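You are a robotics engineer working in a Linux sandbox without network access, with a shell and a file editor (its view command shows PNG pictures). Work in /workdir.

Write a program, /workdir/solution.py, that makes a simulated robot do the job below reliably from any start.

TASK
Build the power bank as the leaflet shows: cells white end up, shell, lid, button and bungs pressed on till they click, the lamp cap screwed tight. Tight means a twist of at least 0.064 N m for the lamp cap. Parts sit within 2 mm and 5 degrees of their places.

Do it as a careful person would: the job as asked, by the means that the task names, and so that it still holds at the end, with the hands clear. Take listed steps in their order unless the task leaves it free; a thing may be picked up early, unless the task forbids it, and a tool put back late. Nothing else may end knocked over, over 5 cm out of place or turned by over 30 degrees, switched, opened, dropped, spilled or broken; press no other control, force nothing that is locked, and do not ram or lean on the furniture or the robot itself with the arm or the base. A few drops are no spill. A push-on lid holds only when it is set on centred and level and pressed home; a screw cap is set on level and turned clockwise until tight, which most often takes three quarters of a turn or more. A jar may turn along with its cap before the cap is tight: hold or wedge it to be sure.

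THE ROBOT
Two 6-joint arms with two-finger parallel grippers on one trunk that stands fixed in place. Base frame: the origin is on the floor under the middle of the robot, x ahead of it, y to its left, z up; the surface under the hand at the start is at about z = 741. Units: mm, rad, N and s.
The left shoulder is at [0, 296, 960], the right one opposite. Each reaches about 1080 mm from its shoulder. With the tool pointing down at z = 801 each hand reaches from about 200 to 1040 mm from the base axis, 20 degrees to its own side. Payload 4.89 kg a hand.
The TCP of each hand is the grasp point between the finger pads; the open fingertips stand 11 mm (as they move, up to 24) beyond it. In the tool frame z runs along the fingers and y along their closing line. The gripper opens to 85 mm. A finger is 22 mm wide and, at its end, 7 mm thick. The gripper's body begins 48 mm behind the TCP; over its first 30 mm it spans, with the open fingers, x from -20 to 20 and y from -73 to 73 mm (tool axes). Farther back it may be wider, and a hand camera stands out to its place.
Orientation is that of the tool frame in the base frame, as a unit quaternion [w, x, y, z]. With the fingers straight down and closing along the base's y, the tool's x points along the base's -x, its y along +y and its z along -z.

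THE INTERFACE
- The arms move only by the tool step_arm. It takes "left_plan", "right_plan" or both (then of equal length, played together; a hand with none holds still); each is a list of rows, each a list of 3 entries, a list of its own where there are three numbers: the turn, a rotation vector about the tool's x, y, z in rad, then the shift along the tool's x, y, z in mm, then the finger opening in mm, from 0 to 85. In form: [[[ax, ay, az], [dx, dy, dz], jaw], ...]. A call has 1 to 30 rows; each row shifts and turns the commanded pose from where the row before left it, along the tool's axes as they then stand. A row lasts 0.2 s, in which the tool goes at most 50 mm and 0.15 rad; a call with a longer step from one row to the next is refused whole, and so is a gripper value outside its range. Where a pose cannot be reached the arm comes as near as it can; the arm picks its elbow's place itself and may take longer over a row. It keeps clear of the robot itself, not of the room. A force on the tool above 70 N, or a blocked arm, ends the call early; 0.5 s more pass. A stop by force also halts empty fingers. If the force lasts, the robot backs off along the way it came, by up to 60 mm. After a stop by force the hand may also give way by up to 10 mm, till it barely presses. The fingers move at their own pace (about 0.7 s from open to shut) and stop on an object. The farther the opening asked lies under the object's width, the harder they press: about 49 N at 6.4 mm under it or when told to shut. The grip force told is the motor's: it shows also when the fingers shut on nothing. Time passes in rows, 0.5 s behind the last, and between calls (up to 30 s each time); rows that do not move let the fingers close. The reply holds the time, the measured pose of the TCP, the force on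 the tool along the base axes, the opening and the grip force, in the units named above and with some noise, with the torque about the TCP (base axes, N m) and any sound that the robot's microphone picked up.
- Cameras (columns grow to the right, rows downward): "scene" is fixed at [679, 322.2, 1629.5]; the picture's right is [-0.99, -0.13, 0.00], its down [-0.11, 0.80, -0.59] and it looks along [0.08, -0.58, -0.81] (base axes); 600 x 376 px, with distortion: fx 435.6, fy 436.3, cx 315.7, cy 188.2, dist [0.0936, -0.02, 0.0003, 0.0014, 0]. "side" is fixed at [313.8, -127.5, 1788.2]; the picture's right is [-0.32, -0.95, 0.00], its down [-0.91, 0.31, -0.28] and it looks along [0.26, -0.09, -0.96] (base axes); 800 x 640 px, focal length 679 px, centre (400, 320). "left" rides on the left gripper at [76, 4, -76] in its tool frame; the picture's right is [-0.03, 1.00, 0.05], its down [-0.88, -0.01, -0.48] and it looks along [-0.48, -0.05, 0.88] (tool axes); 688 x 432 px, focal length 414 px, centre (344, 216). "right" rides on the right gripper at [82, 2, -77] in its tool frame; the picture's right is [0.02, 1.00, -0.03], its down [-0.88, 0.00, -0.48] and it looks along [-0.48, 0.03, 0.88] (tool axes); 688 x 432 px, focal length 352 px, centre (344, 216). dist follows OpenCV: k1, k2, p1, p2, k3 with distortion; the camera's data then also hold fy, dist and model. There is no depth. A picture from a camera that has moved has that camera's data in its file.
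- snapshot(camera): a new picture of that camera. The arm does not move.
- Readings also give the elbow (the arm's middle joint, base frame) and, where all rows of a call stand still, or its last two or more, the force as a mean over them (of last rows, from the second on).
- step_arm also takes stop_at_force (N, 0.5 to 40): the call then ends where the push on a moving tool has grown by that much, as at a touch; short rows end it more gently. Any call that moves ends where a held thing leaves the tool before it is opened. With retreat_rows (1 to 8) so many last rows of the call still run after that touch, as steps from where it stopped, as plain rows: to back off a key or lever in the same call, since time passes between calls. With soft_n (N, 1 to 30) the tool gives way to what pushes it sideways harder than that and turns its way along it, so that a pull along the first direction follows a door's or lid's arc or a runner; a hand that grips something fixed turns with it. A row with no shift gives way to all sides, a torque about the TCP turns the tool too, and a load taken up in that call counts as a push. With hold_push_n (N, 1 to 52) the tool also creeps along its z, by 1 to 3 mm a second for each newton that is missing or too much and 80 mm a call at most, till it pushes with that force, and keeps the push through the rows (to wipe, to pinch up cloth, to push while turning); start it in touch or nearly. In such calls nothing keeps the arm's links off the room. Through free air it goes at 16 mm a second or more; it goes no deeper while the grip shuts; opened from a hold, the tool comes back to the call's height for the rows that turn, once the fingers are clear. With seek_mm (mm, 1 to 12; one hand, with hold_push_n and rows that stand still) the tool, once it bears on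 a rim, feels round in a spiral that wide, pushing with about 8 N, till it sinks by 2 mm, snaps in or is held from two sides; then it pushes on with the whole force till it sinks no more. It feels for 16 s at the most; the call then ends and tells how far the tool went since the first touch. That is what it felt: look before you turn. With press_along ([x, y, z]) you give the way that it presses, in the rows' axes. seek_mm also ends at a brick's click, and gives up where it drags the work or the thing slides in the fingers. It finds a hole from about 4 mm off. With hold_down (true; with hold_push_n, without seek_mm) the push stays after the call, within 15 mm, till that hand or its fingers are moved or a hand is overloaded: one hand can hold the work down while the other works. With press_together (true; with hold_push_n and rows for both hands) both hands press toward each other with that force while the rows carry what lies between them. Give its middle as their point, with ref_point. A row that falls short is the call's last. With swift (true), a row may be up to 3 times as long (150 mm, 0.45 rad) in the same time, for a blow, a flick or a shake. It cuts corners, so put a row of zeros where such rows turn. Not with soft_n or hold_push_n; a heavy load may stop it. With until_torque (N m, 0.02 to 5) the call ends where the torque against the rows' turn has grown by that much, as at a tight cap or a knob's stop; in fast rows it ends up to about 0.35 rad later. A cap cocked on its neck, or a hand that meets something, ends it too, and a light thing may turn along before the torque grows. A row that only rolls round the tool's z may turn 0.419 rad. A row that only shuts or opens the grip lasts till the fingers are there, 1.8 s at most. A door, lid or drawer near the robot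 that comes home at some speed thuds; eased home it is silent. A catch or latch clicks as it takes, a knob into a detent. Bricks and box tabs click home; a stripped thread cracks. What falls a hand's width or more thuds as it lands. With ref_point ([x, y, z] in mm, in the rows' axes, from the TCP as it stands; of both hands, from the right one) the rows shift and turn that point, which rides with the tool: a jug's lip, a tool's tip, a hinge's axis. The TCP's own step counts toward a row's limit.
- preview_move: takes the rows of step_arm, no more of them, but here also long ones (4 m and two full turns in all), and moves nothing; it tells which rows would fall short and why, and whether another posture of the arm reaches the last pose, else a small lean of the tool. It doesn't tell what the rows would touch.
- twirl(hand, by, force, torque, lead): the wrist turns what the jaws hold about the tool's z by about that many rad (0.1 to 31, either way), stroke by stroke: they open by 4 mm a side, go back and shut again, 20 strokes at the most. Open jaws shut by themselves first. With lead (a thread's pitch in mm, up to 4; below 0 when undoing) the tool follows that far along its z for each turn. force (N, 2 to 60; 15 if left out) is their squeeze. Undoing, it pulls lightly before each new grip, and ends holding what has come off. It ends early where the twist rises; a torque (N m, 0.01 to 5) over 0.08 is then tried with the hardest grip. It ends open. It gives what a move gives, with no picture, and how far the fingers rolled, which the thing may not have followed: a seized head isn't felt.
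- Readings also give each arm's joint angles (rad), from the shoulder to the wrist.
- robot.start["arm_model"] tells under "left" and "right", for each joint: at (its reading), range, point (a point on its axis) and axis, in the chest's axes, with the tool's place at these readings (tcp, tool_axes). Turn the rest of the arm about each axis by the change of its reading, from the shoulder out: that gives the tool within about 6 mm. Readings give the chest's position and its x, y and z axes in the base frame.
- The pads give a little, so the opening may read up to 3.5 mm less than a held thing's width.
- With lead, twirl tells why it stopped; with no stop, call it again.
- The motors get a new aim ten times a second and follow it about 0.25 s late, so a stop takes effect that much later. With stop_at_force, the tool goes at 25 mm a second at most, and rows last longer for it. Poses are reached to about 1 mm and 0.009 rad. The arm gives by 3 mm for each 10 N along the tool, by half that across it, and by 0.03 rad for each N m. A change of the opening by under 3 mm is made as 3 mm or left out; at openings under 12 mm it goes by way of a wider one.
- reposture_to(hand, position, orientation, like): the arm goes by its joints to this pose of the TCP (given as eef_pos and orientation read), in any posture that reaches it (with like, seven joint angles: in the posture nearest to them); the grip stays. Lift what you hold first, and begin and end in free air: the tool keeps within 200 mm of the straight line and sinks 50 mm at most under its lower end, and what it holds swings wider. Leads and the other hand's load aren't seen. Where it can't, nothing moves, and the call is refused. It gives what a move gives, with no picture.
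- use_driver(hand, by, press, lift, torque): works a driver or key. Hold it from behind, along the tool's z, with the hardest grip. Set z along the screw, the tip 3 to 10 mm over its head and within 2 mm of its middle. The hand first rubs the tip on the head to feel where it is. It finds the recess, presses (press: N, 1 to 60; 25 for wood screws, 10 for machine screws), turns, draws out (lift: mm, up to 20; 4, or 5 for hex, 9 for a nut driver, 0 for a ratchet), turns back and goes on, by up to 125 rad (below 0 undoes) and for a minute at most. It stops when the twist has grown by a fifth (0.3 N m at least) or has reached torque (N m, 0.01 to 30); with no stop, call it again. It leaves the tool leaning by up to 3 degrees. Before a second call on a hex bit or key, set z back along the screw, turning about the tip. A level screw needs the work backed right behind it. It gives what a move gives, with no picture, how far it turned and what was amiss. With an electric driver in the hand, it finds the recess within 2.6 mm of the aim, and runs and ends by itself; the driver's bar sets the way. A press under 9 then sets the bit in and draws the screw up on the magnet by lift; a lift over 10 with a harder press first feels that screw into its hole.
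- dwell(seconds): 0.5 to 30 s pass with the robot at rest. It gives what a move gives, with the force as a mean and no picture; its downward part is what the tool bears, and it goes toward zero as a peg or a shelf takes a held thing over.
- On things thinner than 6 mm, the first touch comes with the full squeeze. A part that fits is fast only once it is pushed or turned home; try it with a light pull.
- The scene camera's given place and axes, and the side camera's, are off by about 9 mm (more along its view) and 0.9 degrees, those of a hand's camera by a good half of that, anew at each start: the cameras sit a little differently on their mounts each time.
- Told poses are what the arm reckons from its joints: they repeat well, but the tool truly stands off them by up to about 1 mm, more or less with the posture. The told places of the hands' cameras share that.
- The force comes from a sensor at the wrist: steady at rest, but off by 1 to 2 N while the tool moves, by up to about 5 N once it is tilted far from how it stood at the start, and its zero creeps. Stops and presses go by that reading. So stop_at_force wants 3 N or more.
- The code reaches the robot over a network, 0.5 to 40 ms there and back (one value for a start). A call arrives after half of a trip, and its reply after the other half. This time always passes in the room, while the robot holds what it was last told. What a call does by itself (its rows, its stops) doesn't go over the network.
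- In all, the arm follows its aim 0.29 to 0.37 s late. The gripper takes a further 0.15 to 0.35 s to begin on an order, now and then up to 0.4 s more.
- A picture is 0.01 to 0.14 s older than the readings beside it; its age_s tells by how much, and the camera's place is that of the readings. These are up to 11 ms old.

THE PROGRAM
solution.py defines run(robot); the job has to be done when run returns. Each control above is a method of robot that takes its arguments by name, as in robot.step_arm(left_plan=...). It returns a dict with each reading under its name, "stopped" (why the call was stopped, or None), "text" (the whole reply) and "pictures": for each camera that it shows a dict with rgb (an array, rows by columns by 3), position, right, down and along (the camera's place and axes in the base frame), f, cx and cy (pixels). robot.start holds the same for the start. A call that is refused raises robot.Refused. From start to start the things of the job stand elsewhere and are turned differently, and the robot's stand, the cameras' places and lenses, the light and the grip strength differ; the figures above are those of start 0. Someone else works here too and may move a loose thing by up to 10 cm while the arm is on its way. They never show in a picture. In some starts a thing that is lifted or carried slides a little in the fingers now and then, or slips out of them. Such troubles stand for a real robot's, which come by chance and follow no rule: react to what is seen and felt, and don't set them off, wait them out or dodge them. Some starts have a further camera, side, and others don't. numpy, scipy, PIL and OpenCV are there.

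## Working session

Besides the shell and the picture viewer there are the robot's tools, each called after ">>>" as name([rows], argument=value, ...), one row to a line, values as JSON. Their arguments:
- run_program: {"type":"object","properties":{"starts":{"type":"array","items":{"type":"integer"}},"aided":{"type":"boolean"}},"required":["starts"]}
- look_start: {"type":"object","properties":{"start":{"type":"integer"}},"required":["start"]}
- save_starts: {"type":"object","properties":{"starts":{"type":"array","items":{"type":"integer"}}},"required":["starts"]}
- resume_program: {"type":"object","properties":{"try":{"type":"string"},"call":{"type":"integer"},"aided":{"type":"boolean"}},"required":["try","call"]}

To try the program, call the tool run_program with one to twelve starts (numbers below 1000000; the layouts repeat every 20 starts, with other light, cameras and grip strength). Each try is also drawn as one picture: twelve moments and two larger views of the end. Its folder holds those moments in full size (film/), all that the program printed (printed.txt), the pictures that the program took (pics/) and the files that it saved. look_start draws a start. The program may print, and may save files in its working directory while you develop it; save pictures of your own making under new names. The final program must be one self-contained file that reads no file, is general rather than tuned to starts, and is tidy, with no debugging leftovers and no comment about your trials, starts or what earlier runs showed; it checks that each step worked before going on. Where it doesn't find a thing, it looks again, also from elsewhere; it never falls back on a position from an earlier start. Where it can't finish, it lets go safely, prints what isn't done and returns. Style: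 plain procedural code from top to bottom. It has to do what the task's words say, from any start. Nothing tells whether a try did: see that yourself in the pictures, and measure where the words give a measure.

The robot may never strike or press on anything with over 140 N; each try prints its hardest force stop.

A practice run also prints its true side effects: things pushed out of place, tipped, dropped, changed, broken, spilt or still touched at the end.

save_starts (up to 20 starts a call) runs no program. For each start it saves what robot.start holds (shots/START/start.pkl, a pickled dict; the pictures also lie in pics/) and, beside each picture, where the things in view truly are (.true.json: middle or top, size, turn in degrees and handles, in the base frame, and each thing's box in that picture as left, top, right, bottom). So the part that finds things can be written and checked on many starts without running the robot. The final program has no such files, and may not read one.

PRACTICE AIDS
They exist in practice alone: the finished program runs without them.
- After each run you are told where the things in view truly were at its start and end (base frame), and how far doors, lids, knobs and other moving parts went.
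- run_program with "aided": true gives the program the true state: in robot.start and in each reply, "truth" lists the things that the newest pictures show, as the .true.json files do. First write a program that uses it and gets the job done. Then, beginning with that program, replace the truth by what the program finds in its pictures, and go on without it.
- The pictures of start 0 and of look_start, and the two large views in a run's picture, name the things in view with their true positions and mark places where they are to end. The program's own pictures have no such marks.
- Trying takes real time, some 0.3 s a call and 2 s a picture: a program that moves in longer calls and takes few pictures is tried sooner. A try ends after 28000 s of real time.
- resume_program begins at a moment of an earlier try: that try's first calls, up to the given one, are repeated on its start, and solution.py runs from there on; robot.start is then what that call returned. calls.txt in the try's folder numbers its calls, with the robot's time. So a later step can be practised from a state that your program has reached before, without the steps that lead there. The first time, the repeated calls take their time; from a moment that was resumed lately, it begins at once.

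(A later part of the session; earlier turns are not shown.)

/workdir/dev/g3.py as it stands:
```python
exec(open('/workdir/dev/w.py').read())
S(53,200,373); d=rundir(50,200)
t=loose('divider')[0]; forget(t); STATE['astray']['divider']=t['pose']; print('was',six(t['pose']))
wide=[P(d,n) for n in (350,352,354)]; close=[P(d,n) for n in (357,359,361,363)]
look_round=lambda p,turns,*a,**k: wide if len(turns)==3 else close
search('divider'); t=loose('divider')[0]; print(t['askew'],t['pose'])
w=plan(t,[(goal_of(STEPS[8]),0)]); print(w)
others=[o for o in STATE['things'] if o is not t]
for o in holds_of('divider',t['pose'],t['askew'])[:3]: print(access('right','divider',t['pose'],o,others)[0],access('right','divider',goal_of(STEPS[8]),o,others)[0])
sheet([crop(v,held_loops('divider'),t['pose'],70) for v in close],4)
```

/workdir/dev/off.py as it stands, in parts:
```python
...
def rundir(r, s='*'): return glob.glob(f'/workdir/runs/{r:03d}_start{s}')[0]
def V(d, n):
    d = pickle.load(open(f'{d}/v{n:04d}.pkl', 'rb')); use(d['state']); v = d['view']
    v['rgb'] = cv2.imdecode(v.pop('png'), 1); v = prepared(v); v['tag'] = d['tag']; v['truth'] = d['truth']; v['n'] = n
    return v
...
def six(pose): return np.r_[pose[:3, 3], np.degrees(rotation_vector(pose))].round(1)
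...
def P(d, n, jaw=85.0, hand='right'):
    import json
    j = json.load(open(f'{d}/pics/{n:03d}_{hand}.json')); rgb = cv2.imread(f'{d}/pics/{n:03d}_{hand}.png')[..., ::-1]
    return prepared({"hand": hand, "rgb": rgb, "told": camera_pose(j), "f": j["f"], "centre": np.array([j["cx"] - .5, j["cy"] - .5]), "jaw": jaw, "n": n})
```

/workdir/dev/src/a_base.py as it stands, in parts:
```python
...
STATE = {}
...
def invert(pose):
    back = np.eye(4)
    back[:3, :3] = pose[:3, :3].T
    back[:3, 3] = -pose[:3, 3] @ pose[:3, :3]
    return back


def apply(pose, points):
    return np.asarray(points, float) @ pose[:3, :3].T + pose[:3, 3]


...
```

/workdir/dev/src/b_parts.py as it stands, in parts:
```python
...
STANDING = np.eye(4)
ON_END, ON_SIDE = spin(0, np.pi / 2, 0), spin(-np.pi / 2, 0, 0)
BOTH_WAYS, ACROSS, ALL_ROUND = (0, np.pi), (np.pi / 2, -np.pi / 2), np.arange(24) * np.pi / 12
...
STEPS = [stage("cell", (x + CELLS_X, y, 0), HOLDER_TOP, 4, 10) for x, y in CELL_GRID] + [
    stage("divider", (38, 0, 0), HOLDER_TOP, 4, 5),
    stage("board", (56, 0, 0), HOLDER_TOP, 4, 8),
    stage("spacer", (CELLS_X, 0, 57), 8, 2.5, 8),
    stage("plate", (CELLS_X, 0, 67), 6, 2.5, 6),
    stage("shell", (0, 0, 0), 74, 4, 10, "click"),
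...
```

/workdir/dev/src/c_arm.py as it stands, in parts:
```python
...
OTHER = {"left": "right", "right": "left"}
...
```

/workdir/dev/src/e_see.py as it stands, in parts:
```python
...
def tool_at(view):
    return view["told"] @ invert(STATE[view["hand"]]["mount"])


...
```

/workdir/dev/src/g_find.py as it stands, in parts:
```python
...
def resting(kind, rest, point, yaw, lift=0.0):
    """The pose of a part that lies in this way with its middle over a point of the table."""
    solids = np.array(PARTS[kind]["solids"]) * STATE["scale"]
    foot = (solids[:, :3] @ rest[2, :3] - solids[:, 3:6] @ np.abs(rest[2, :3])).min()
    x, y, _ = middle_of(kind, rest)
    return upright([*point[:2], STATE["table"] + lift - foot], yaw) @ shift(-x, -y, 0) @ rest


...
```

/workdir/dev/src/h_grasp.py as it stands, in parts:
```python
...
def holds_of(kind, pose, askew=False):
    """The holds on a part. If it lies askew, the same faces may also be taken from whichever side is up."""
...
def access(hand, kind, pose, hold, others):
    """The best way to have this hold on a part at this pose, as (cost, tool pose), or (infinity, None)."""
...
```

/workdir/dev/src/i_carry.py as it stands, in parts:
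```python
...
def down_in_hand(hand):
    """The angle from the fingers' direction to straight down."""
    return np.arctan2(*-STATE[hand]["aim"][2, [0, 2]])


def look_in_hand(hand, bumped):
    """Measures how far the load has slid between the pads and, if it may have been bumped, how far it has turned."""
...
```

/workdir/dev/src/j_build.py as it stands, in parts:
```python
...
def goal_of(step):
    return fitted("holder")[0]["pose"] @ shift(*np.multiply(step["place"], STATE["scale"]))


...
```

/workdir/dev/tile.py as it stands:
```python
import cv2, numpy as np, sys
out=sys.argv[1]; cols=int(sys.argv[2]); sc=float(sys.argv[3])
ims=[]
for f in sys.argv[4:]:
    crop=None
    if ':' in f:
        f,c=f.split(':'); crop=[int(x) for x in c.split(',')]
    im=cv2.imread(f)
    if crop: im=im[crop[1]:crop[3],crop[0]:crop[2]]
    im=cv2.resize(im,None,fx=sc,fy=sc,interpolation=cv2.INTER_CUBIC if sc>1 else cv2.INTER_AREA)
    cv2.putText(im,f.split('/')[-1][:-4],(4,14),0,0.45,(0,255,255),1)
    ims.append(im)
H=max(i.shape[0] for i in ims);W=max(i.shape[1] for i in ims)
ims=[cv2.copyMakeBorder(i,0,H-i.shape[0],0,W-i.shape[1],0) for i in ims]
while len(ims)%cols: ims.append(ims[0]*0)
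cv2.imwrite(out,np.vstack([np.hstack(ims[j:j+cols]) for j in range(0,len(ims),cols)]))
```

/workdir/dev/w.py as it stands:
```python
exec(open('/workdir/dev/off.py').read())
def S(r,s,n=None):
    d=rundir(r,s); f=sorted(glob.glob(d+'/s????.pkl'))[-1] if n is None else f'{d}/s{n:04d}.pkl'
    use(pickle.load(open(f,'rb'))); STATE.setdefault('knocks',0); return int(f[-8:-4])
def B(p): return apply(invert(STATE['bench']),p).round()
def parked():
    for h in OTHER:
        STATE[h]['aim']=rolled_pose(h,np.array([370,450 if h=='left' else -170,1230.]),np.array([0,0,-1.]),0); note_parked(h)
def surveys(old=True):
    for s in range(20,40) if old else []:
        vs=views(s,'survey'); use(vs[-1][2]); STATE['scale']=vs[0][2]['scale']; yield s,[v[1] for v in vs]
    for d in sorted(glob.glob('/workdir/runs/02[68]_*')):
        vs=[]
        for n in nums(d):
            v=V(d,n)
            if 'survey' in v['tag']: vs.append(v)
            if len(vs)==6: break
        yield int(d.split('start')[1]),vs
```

View /workdir/dev/v.png

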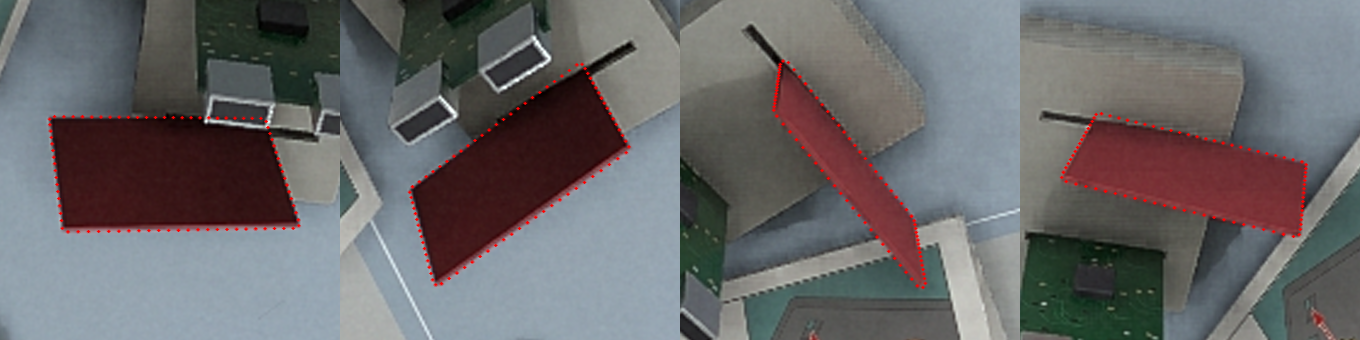

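```bash
cd /workdir/dev; cat > g4.py <<'EOF'
exec(open('/workdir/dev/g3.py').read().split('w=plan')[0])
parked()
others=[o for o in STATE['things'] if o is not t]
for o in holds_of('divider',t['pose'],t['askew']):
    c=[access(h,'divider',t['pose'],o,others)[0] for h in OTHER]
    if min(c)<np.inf:
        put=[min(access(h,'divider',resting('divider',ON_END,apply(STATE['bench'],[-80,-200,0]),y,lift),o,others)[0] for y in ALL_ROUND[::2]) for h in ['right'] for lift in (0,5,10,20)]
        print(o['width'],o['tilt'],o['aside'],np.round(c,1),np.round(put,1))
EOF
python3 g4.py
```

```text
was [ 853.1 -116.3  743.8    0.     0.    98.4]
  sighting divider 0.58 [-200.97  131.87   31.  ]
  examined divider 0.85 0.91 [-211.4  161.1   37.7] 100.16
  examined divider 0.29 0.15 [-193.1  117.1   15.4] 47.36
True [[   0.14   -0.2    -0.97  900.36]
 [  -0.98    0.11   -0.16 -107.63]
 [   0.14    0.97   -0.18  778.26]
 [   0.      0.      0.      1.  ]]
62 0 0 [2.4 2.2] [inf inf inf inf]
62 0.5 0 [2.4 2.2] [inf inf inf inf]
62 0.5 -3 [2.4 2.2] [inf inf inf inf]
62 0.5 3 [2.4 2.2] [inf inf inf inf]
62 0.75 0 [2.4 inf] [inf inf inf inf]
62 0.75 -3 [2.4 inf] [inf inf inf inf]
62 0.75 3 [2.4 inf] [inf inf inf inf]
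62 -0.45 3 [inf 8.1] [inf inf inf 1.5]
62 1.0 0 [2.4 inf] [inf inf inf inf]
62 1.0 -3 [2.4 inf] [inf inf inf inf]
62 1.0 3 [2.4 inf] [inf inf inf inf]
62 0 0 [inf 2.2] [inf inf inf inf]
62 0 -3 [inf 2.2] [inf inf inf inf]
62 0 3 [inf 2.2] [inf inf inf inf]
62 -0.2 0 [inf 2.4] [inf inf inf inf]
62 -0.2 -3 [inf 2.7] [inf inf inf inf]
62 -0.2 3 [inf 2.2] [inf inf inf inf]
62 0.25 0 [2.4 2.2] [inf inf inf inf]
62 0.25 -3 [2.4 2.2] [inf inf inf inf]
62 0.25 3 [2.4 2.2] [inf inf inf inf]
62 -0.45 0 [2.1 2.3] [inf inf inf inf]
62 -0.45 -3 [2.1 2.3] [inf inf inf inf]
62 -0.45 3 [2.1 2.3] [inf inf inf inf]
62 -0.57 0 [2.1 2.3] [inf inf inf inf]
62 -0.57 -3 [2.1 2.3] [inf inf inf inf]
62 -0.57 3 [2.1 2.3] [inf inf inf inf]
62 -0.75 0 [2.3 2.5] [inf inf inf 0.8]
62 -0.75 -3 [2.3 2.5] [inf inf 7.6 0. ]
62 -0.75 3 [2.3 2.5] [inf inf inf 1.7]
62 0 0 [inf 2.2] [inf inf inf inf]
62 0 -3 [inf 2.2] [inf inf inf inf]
62 0 3 [inf 2.2] [inf inf inf inf]
62 -0.2 0 [2.1 2.3] [inf inf inf inf]
62 -0.2 -3 [2.1 2.3] [inf inf inf inf]
62 -0.2 3 [2.1 2.3] [inf inf inf inf]
62 0.25 0 [inf 2.6] [inf inf inf inf]
62 0.25 -3 [inf 2.4] [inf inf inf inf]
62 0.25 3 [inf  3.] [inf inf inf inf]
```

```bash
cd /workdir/dev; cat ../runs/04[479]_*/notes.txt ../runs/053*/notes.txt | grep SEEN | python3 -c "
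import sys,re,collections,numpy as np
D=collections.defaultdict(list)
for l in sys.stdin:
    k=l.split()[2]; v=[float(x) for x in re.findall(r'-?\d+\.?\d*',l.split(k)[1])]; D[k].append(v)
np.set_printoptions(precision=2,suppress=True)
for k,v in D.items():
    v=np.array(v); print(k,len(v),'share',np.percentile(v[:,0],[0,5,50]),'xy',np.abs(v[:,1:3]).max(0),'z',np.percentile(v[:,3],[0,5,50,95,100]))
"
cd ../runs/050_start208/pics; ls *_right.png | sed 's/_.*//' | sort -n | awk '$1>500' | tr '\n' ' '
```

```text
cell 247 share [0.88 1.   1.  ] xy [1.1 1.1] z [-1.9 -1.1 -0.3  0.6  1.2]
divider 30 share [0.5  0.53 0.73] xy [1.2 0.7] z [-2.   -1.66 -0.4   0.77  1.3 ]
board 39 share [0.33 0.42 0.55] xy [0.9 0.7] z [-1.7  -1.22 -0.4   0.51  0.9 ]
spacer 30 share [0.54 0.59 0.72] xy [1.1 0.8] z [-0.9  -0.67  0.2   0.85  1.  ]
plate 29 share [0.9  0.91 0.98] xy [0.9 1. ] z [-1.6 -1.5 -0.7  0.1  0.1]
shell 30 share [0.6  0.63 0.69] xy [0.7 0.8] z [-1.4  -1.16 -0.55 -0.05  0.1 ]
lid 30 share [0.75 0.79 0.95] xy [0.6 0.5] z [-1.2  -0.9  -0.25  0.35  0.5 ]
button 30 share [0.55 0.64 0.82] xy [0.8 0.8] z [-0.3  -0.26  0.5   1.1   1.3 ]
cap 47 share [0.89 0.94 0.96] xy [0.7 0.9] z [-2.6  -1.8  -1.1  -0.13  0.1 ]
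bung 59 share [0.8  0.85 0.98] xy [0.7 0.8] z [-0.8  -0.6   0.1   1.01  1.5 ]
502 532 601 603 605 609 611 613 615 617 619 633 644 646 648 650 652 654 656 658 660 662 665 667 669 671 673 684 688 700 724 797 803 839 923 925 927 929 931 933 935 937 939 942 944 946 948 950 952 964 968 982 1013 1015 1020 1024 1034 1037 1048 1052 1066 1068 1074 1078 1090 1092 1106 1108 1110 1112 1116 1120 1132 1134 1136 1142 1146 1154 1156 1160 1164 
```

```bash
cd /workdir/runs/050_start208/pics; ls *_right.png | sed 's/_.*//' | sort -n | awk '$1>440 && $1<503' | tr '\n' ' '; python3 /workdir/dev/tile.py /workdir/dev/v.png 4 0.55 {502,532,601,603,605,609,611,619,633,644,673,684,688,700,724,797,803,839,923,952,964,968,982,1013}_right.png; cat ../printed.txt
```

```text
443 445 447 449 455 459 472 474 476 478 480 485 491 502 the cell slipped out of the fingers
the shell does not go in
the power bank is built
```

View /workdir/dev/v.png

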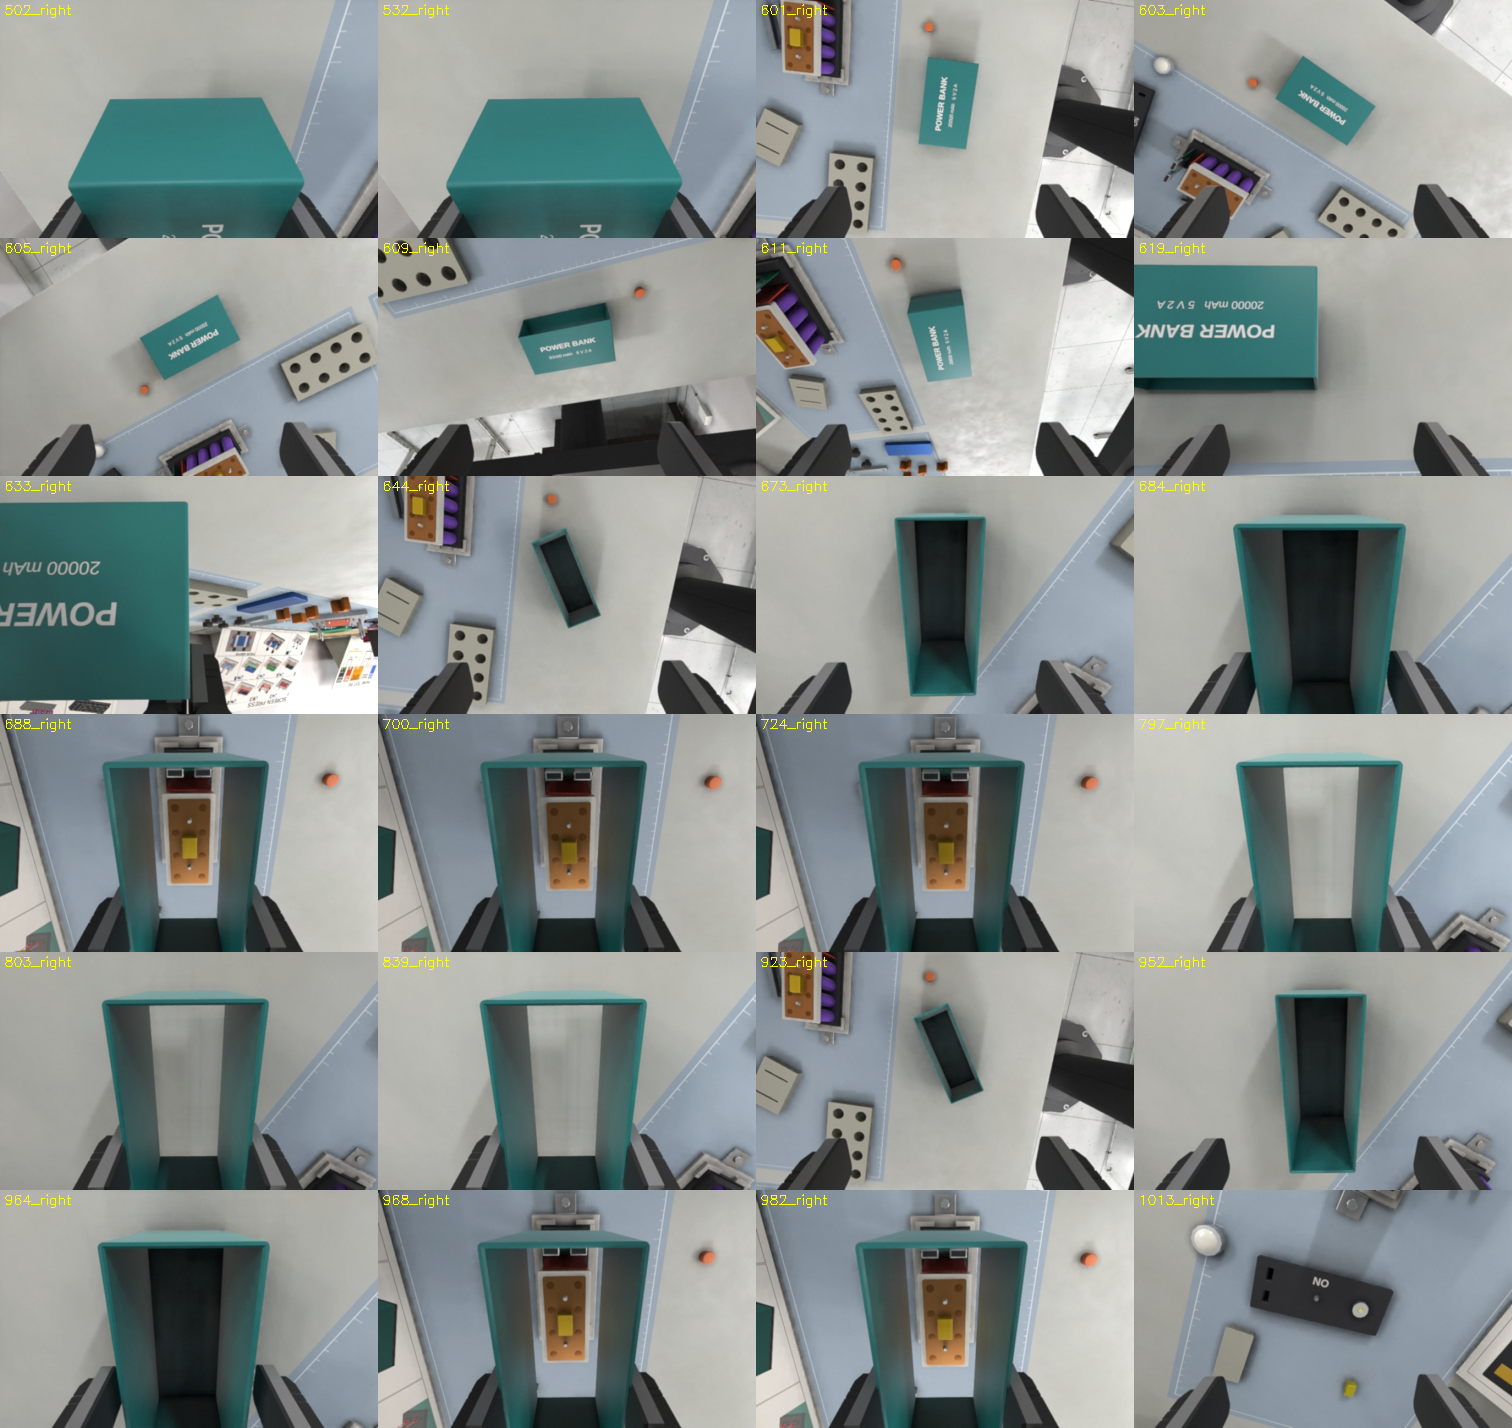

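```bash
cd /workdir/dev; grep -n -A9 "shell right" ../runs/053_start208/notes.txt | cut -c1-130 | head -40; cat > g5.py <<'EOF'
exec(open('/workdir/dev/w.py').read())
d=rundir(50,208)
for n0,ns in ((684,(688,700,724,797)),(964,(968,982))):
    S(53,208,620); sc=STATE['scale']
    v=P(d,n0,55*sc+12); tool=tool_at(v); print('tilt',np.arctan2(*-tool[2,[0,2]]))
    h=min([o for o in holds_of('shell',STANDING) if not o['fetch']],key=lambda o:abs(o['grip'][2,0]-tool[2,0]))
    STATE['right']['aim']=tool; STATE['reply']={'right_opening':55*sc}
    STATE['right']['load']={'kind':'shell','hold':h,'down':down_in_hand('right'),'grip':invert(h['grip'])}
    for n in ns:
        snap=lambda hand:P(d,n,55*sc)
        print(n,end=''); look_in_hand('right',n!=ns[0] and n!=797)
    print(six(STATE['right']['load']['grip']@h['grip']))
EOF
python3 g5.py
```

```text
82:400 shell right -0.2 0 cost 2.49 share 0.83 [ 0.2  0.1 -0.2 -0.   0.   0. ] z 25.4
83-405 last look 0.63
84-406 grip -0.92 [0.3, 0.1, 0.9]
85-410 in hand 0.65 0.71 [-0.   0.1 -2.   0. ] SLID
86-419 down 0 0 1.79 None
87-424 free 96 [0.03 0.03 0.04 0.06]
88:426 shell right -0.9 5 cost 8.05 share 0.89 [ 0.1 -1.5 -0.2 -0.   0.1  0. ] z 24.38
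89-430 last look 0.86
90-431 grip 0.12 [-0.1, -1.0, 0.5]
91-434 in hand 1.0 1.0 [-0.2 -0.2 -0.8  0. ] 
92-437 down 0 0 -0.44 None
93:444 shell right 0 0 cost 2.22 share 0.85 [ 0.1  0.8 -1.  -0.  -0.   0.1] z -1.03
94-453 last look 0.67
95-454 grip -0.01 [0.6, 0.0, 0.5]
96-457 in hand 0.33 0.83 [-0.  -0.2 -0.3 -0. ] 
97-468 down 0 0 -0.36 None
98-469 press 14 [1.1, -0.1, 12.0] [-0.7 -0.2 -0.3] []
99-470 press 22 [-0.5, 0.5, 21.6] [ 0.3  0.2 -1.1] ['snap']
100-471 press 3 [2.6, -0.6, 2.7] [-0.5  0.1  0.1] ['snap']
101-471 in -1.74
102-477 SEEN shell 0.66 [ 0.2  0.2 -1.   0.   0.  -0. ]
tilt 3.5115983819899e-07
688  in hand 0.49 0.91 [ 0.  -0.1  1.4  0. ] 
700  in hand 0.55 0.85 [-0.6 -0.1  2.   0.7] SLID
724  in hand 0.84 0.87 [-0. -0. -0.  0.] 
797  in hand 0.96 0.98 [ 0.  -0.  -0.2 -0. ] 
[-0.8 -0.1  2.  -0.   0.7 -0.1]
tilt 0.0021944962848077193
968  in hand 0.16 0.86 [-0.  -0.1 -1.4 -0. ] 
982  in hand 0.16 0.83 [-1.8 -0.2 -0.6  0.9] SLID
[-2.  -0.2 -0.6 -0.   0.9 -0.1]
```

```bash
cd /workdir/runs/050_start208; python3 - <<'EOF'
L=[l.split() for l in open('calls.txt')]
t=0; out=[]
for n,s,_,k in L:
    s=float(s)
    if 425<int(n)<500 or 630<int(n)<790 or 905<int(n)<970: out.append(f"\n[{n} SNAP]" if k=='snapshot' else f"{s-t:.1f}" + (f"({n})" if s-t>2.2 else ""))
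    t=s
print(' '.join(out))
EOF
```

```text
4.5(426) 
[427 SNAP] 7.1(428) 
[429 SNAP] 4.0(430) 
[431 SNAP] 1.0 1.9 0.9 2.4(435) 
[436 SNAP] 1.6 1.7 6.7(439) 1.2 
[441 SNAP] 1.6 0.9 1.0 0.9 0.9 1.0 0.9 3.9(449) 1.6 1.9 
[452 SNAP] 1.7 1.0 0.9 0.9 4.0(457) 1.5 1.0 3.9(460) 1.5 1.0 4.0(463) 1.6 0.9 1.0 0.9 4.0(468) 1.6 0.9 0.9 0.9 1.0 0.9 0.9 1.0 0.9 4.0(478) 1.5 1.9 
[481 SNAP] 1.7 1.0 0.9 0.9 1.0 0.9 4.1(488) 1.5 0.9 0.9 4.1(492) 1.5 0.9 1.0 0.9 0.9 1.0 0.9 5.7(631) 
[632 SNAP] 2.4(633) 1.0 0.9 0.9 1.0 0.9 0.9 1.0 2.3(641) 1.1 2.1 
[644 SNAP] 2.2(645) 2.4(646) 1.1 1.0 0.9 6.7(650) 6.5(651) 3.5(652) 0.9 1.0 0.9 0.9 2.4(657) 1.2 0.9 6.7(660) 5.0(661) 3.1(662) 0.9 2.4(664) 1.1 2.2(666) 
[667 SNAP] 2.2 6.7(669) 5.0(670) 3.1(671) 0.9 1.0 0.9 6.7(675) 6.5(676) 3.5(677) 0.9 1.0 0.9 2.3(681) 1.2 0.9 0.9 1.0 0.9 0.9 2.4(688) 1.1 0.9 1.0 0.9 0.9 1.0 0.9 6.7(696) 6.5(697) 3.5(698) 0.9 1.0 6.7(701) 5.0(702) 3.1(703) 1.1 0.9 1.0 0.9 0.9 1.0 0.9 0.9 6.8(712) 4.9(713) 3.1(714) 1.0 0.9 0.9 1.0 0.9 0.9 1.0 0.9 6.7(723) 6.6(724) 3.6(725) 1.1 0.9 1.0 0.9 0.9 1.0 0.9 0.9 2.4(734) 2.3(735) 5.8(736) 
[737 SNAP] 2.0 0.9 3.1(740) 1.3 2.0 
[743 SNAP] 1.8 0.9 0.9 1.0 0.9 0.9 3.2(750) 1.3 1.0 3.1(753) 1.3 0.9 1.0 0.9 0.9 2.9(759) 1.3 0.9 1.0 0.9 0.9 0.9 1.0 3.1(767) 1.3 1.0 0.9 0.9 0.9 1.0 0.9 0.9 3.1(776) 1.3 1.9 
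[779 SNAP] 1.7 1.0 0.9 0.9 1.0 0.9 0.9 1.0 3.1(788) 1.3 2.4(906) 0.9 1.0 0.9 0.9 0.9 1.0 0.9 6.7(914) 6.8(915) 1.8 3.7(917) 2.1 
[919 SNAP] 2.2(920) 0.9 0.9 0.9 1.0 0.9 6.7(926) 7.0(927) 3.8(928) 0.9 0.9 6.8(931) 6.7(932) 1.8 3.7(934) 1.0 0.9 6.7(937) 5.7(938) 3.4(939) 0.9 0.9 0.9 6.8(943) 6.7(944) 1.9 1.3 1.8 6.0(948) 
[949 SNAP] 4.0(950) 
[951 SNAP] 1.6 1.9 0.9 2.3(955) 
[956 SNAP] 1.5 1.8 4.3(959) 
[960 SNAP] 1.7 1.0 3.0(963) 1.9 1.9 2.0 1.3 1.7 3.2(969)
```

```bash
cd /workdir/dev; cat > g6.py <<'EOF'
exec(open('/workdir/dev/w.py').read())
d=rundir(50,208); S(53,208,620); sc=STATE['scale']; print(sc,STATE['table'],goal_of(STEPS[12])[:3,3])
for n in (485,684,964): print(n,six(tool_at(P(d,n,60))))
v=V(rundir(53,208),405); print(six(tool_at(v)))
v=V(rundir(53,208),453); print(six(tool_at(v)))
EOF
python3 g6.py; cat > ../solution.py <<'EOF'
def run(robot):
    s = robot.start
    print({k: s.get(k) for k in ("right_eef_pos", "right_force", "right_opening", "stopped", "heard")})
    r = robot.snapshot(camera="right")
    for t in r.get("truth") or []:
        if t["name"] in ("cell spacer", "case shell", "case bottom"):
            print(t)
EOF
```

```text
0.940207294189937 738.8303306512449 [ 758.12 -153.95  750.53]
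485 [ 918.3 -430.6  785.8   83.3  147.8   -7.8]
684 [555.9 -69.4 814.3  88.3 156.7   0.3]
964 [550.1 -72.  814.3  88.5 156.5   0.1]
[ 918.  -429.3  786.1   83.4  147.9   -8.1]
[ 550.5  -77.   815.4  -88.9 -156.5    0.4]
```

>>> resume_program(try="050_start208", call=651, aided=true)

```text
start 208: the program ran to its end; ended at 1158 s after 1 calls; force stops 0; side effects: bank shell is still touched; picture: runs/054_start208/film.png
truly, at the start (base frame, mm): purple cell middle [492.0, 132.0, 769.0], turned -62.0 degrees; purple cell middle [727.0, 173.0, 773.0], turned -170.0 degrees; purple cell middle [687.0, 136.0, 773.0], turned 14.0 degrees; purple cell middle [727.0, 136.0, 773.0], turned -81.0 degrees; purple cell middle [687.0, 99.0, 773.0], turned -151.0 degrees; purple cell middle [726.0, 98.0, 773.0], turned 125.0 degrees; purple cell middle [668.0, -6.0, 769.0], turned -156.0 degrees; purple cell middle [671.0, -143.0, 769.0], turned -123.0 degrees; fibre divider middle [850.0, 47.0, 772.0], turned -113.0 degrees; charging board middle [834.0, 9.0, 777.0], turned -113.0 degrees; cell spacer middle [846.0, -138.0, 756.0], turned 95.0 degrees; contact plate middle [831.0, 161.0, 744.0], turned 166.0 degrees; case shell middle [938.0, -462.0, 765.0], turned 121.0 degrees; case lid middle [769.0, -329.0, 747.0], turned -171.0 degrees; lamp cap middle [655.0, -320.0, 746.0], turned 13.0 degrees; button cap middle [597.0, -186.0, 744.0], turned -101.0 degrees
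truly, at the end (base frame, mm): purple cell middle [770.0, -102.0, 781.0], turned -106.0 degrees; purple cell middle [771.0, -126.0, 781.0], turned 116.0 degrees; purple cell middle [746.0, -150.0, 781.0], turned 60.0 degrees; purple cell middle [771.0, -149.0, 781.0], turned -155.0 degrees; purple cell middle [747.0, -173.0, 781.0], turned -90.0 degrees; purple cell middle [772.0, -173.0, 781.0], turned 51.0 degrees; purple cell middle [746.0, -126.0, 781.0], turned -96.0 degrees; purple cell middle [746.0, -102.0, 781.0], turned -123.0 degrees; fibre divider middle [759.0, -188.0, 779.0], turned -89.0 degrees; charging board middle [759.0, -205.0, 784.0], turned -89.0 degrees; cell spacer middle [759.0, -137.0, 811.0], turned 91.0 degrees; contact plate middle [759.0, -137.0, 818.0], turned 91.0 degrees; case shell middle [759.0, -154.0, 789.0], turned -89.0 degrees; case lid middle [769.0, -329.0, 747.0], turned -171.0 degrees; lamp cap middle [655.0, -320.0, 746.0], turned 13.0 degrees; button cap middle [597.0, -186.0, 744.0], turned -101.0 degrees
{'right_eef_pos': [759.5, -153.5, 829.1], 'right_force': [-2.5, 0.1, 1.5], 'right_opening': 51.7, 'stopped': "stopped in row 30 (right hand): the force on the tool changed by as much as was asked; the commanded pose now lies on the row's line, as far along as the tool got", 'heard': None}
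{'name': 'cell spacer', 'centre': [759.0, -137.0, 811.0], 'size': [94.0, 46.0, 15.0], 'yaw': 91.0, 'tilt': 0, 'foot_top_z': [804.0, 819.0]}
{'name': 'case shell', 'centre': [759.0, -154.0, 789.0], 'size': [132.0, 52.0, 75.0], 'yaw': -89.0, 'tilt': 0, 'foot_top_z': [751.0, 826.0]}
```

```bash
cd /workdir/dev; cat h2.py; nproc; cat ../runs/04[479]_*/notes.txt ../runs/053*/notes.txt | grep -c "in hand"; for d in ../runs/04[479]_* ../runs/053*; do awk -v d=${d##*start} '/ (right|left) .*cost/{k=$2" "$4} /SLID/{s=$0; getline; print d, k, s, "|", $0}' $d/notes.txt; done | cut -c1-130
```

```text
# replay all in-hand looks against the truth
exec(open('/workdir/dev/w.py').read())
from multiprocessing import Pool
NOTE=[]
def note(*a): NOTE.append(a)
def job(d):
    out=[]
    for l in open(d+'/notes.txt'):
        if ' in hand ' in l:
            n=int(l.split()[0])
            try: v=V(d,n)
            except Exception: continue
            h=v['hand']; L=STATE[h]['load']; k=L['kind']
            if 'down' not in L or (len(sys.argv)>2 and k not in sys.argv[2:]): continue
            t=[t for t in v['truth'] or [] if NAMES.get(t['name'])==k]
            globals()['snap']=lambda hand: v
            g0=L['grip']; look_in_hand(h,True); e=[]
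            for g in (g0,L['grip']):
                p=invert(STATE[h]['reckoning'])@tool_at(v)@g
                if t: tt=min(t,key=lambda t:length(middle_of(k,p)-t['centre'])); e.append(middle_of(k,p)-tt['centre'])
            if e and length(e[0])<40: out.append((d.split('/')[-1],n,k,L['hold']['tilt'],e[0],e[1],NOTE[-1][1:]))
    return out
if __name__=='__main__':
    R=sum(Pool(4).map(job,sorted(d for p in sys.argv[1].split(',') for d in glob.glob(f'/workdir/runs/{p}_*'))),[])
    for k in PARTS:
        r=[x for x in R if x[2]==k]
        if r: print(k,len(r),'rms',np.sqrt(np.mean([x[5]**2 for x in r],0)))
    for x in R:
        if length(x[5])>3.5 or length(x[4])>3.5: print(*x[:6],*[np.round(a,2) if not isinstance(a,str) else a for a in x[6]])
2
692
117 cell 0 251 in hand 0.37 0.4 [ 0.  -0.1  2.3 -0. ] SLID | 253 down 0 0 -3.33 None
117 shell -0.2 462 in hand 0.6 0.88 [ 0.  -0.5 -2.3  0. ] SLID | 471 down 0 0 1.84 None
123 shell 0 459 in hand 0.61 0.55 [ 0.  -0.6  2.3  0. ] SLID | 465 down 0 0 -1.61 None
128 shell -0.2 505 in hand 0.6 0.62 [ 0.   0.  -3.7 -0. ] SLID | 512 down 0 0 2.93 None
132 shell -0.9 420 in hand 0.98 1.0 [-0.5  0.2 -1.7 -0. ] SLID | 427 down 0 0 0.4 None
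141 cell 0 138 in hand 0.53 0.55 [ 0.  -0.1  2.3 -0. ] SLID | 147 down 0 0 -2.75 None
154 cell 0 242 in hand 0.72 0.41 [ 0.   0.2  7.7 -0. ] SLID | 249 down 0 0 -0.62 None
162 cell 0 117 in hand 0.54 0.54 [0.  0.2 2.6 0. ] SLID | 120 down 0 0 -2.42 None
162 cell 0 173 in hand 0.55 0.57 [ 0.   0.4  3.2 -0. ] SLID | 182 down 0 0 -2.54 None
162 shell 0 484 in hand 0.45 0.43 [-0.  -1.  -3.3  0. ] SLID | 493 down 0 0 4.24 None
162 shell 0 548 in hand 0.59 0.6 [ 0.  -1.5 -3.  -0. ] SLID | 552 down 0 0 18.15 None
164 shell -0.2 432 in hand 0.53 0.59 [-0.  -0.  -0.4 -0. ] SLID | 442 down 0 0 11.9 None
165 shell 0 469 in hand 0.86 0.87 [ 0.   0.8 -1.4  0. ] SLID | 473 down 0 0 0.54 None
165 shell 0 516 in hand 0.7 0.78 [ 0.   0.8 12.  -0. ] SLID | 523 down 0 0 -8.76 None
170 shell 0 422 in hand 0.95 0.95 [ 0.   0.2 -2.   0. ] SLID | 429 down 0 0 1.21 None
170 shell -0.7 451 in hand 0.98 0.84 [-0.4  0.1  4.5 -0. ] SLID | 460 down 0 0 -4.31 None
171 cell -0.2 185 in hand 0.51 0.59 [0.  0.  7.4 0. ] SLID | 187 down 0 0 -1.51 None
171 plate 0 434 in hand 0.71 0.69 [-0.   0.2  2.1 -0. ] SLID | 437 down 0 0 -0.24 None
187 shell 0 676 in hand 0.46 0.77 [ 0.  -0.1  0.   0. ] SLID | 686 down 0 0 11.82 None
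188 shell -0.2 427 in hand 0.62 0.62 [-0.  -0.1 -3.8 -0. ] SLID | 434 down 0 0 2.9 None
191 shell -0.7 440 in hand 0.64 0.68 [-0.   0.2  4.5 -0. ] SLID | 444 down 0 0 -5.88 None
191 lid 0.25 515 in hand 0.82 0.63 [-0.   0.7 -2.8  0. ] SLID | 524 down 0 0 3.02 None
193 cell 0 138 in hand 0.53 0.58 [-0.   0.2  2.4  0. ] SLID | 141 down 0 0 -2.83 None
197 cell 0 116 in hand 0.52 0.53 [ 0.  -0.5  2.9  0. ] SLID | 125 down 0 0 -3.33 None
197 cell 0 289 in hand 0.54 0.49 [-0.  -0.4  2.6 -0. ] SLID | 298 down 0 0 -3.59 None
208 shell -0.2 410 in hand 0.65 0.71 [-0.   0.1 -2.   0. ] SLID | 419 down 0 0 1.79 None
209 shell 0 396 in hand 0.53 0.7 [ 0.   0.2  0.2 -0. ] SLID | 406 down 0 0 11.48 None
209 lid 0 483 in hand 0.48 0.51 [-0.   0.7 -1.8 -0. ] SLID | 485 down 0 0 4.2 None
```

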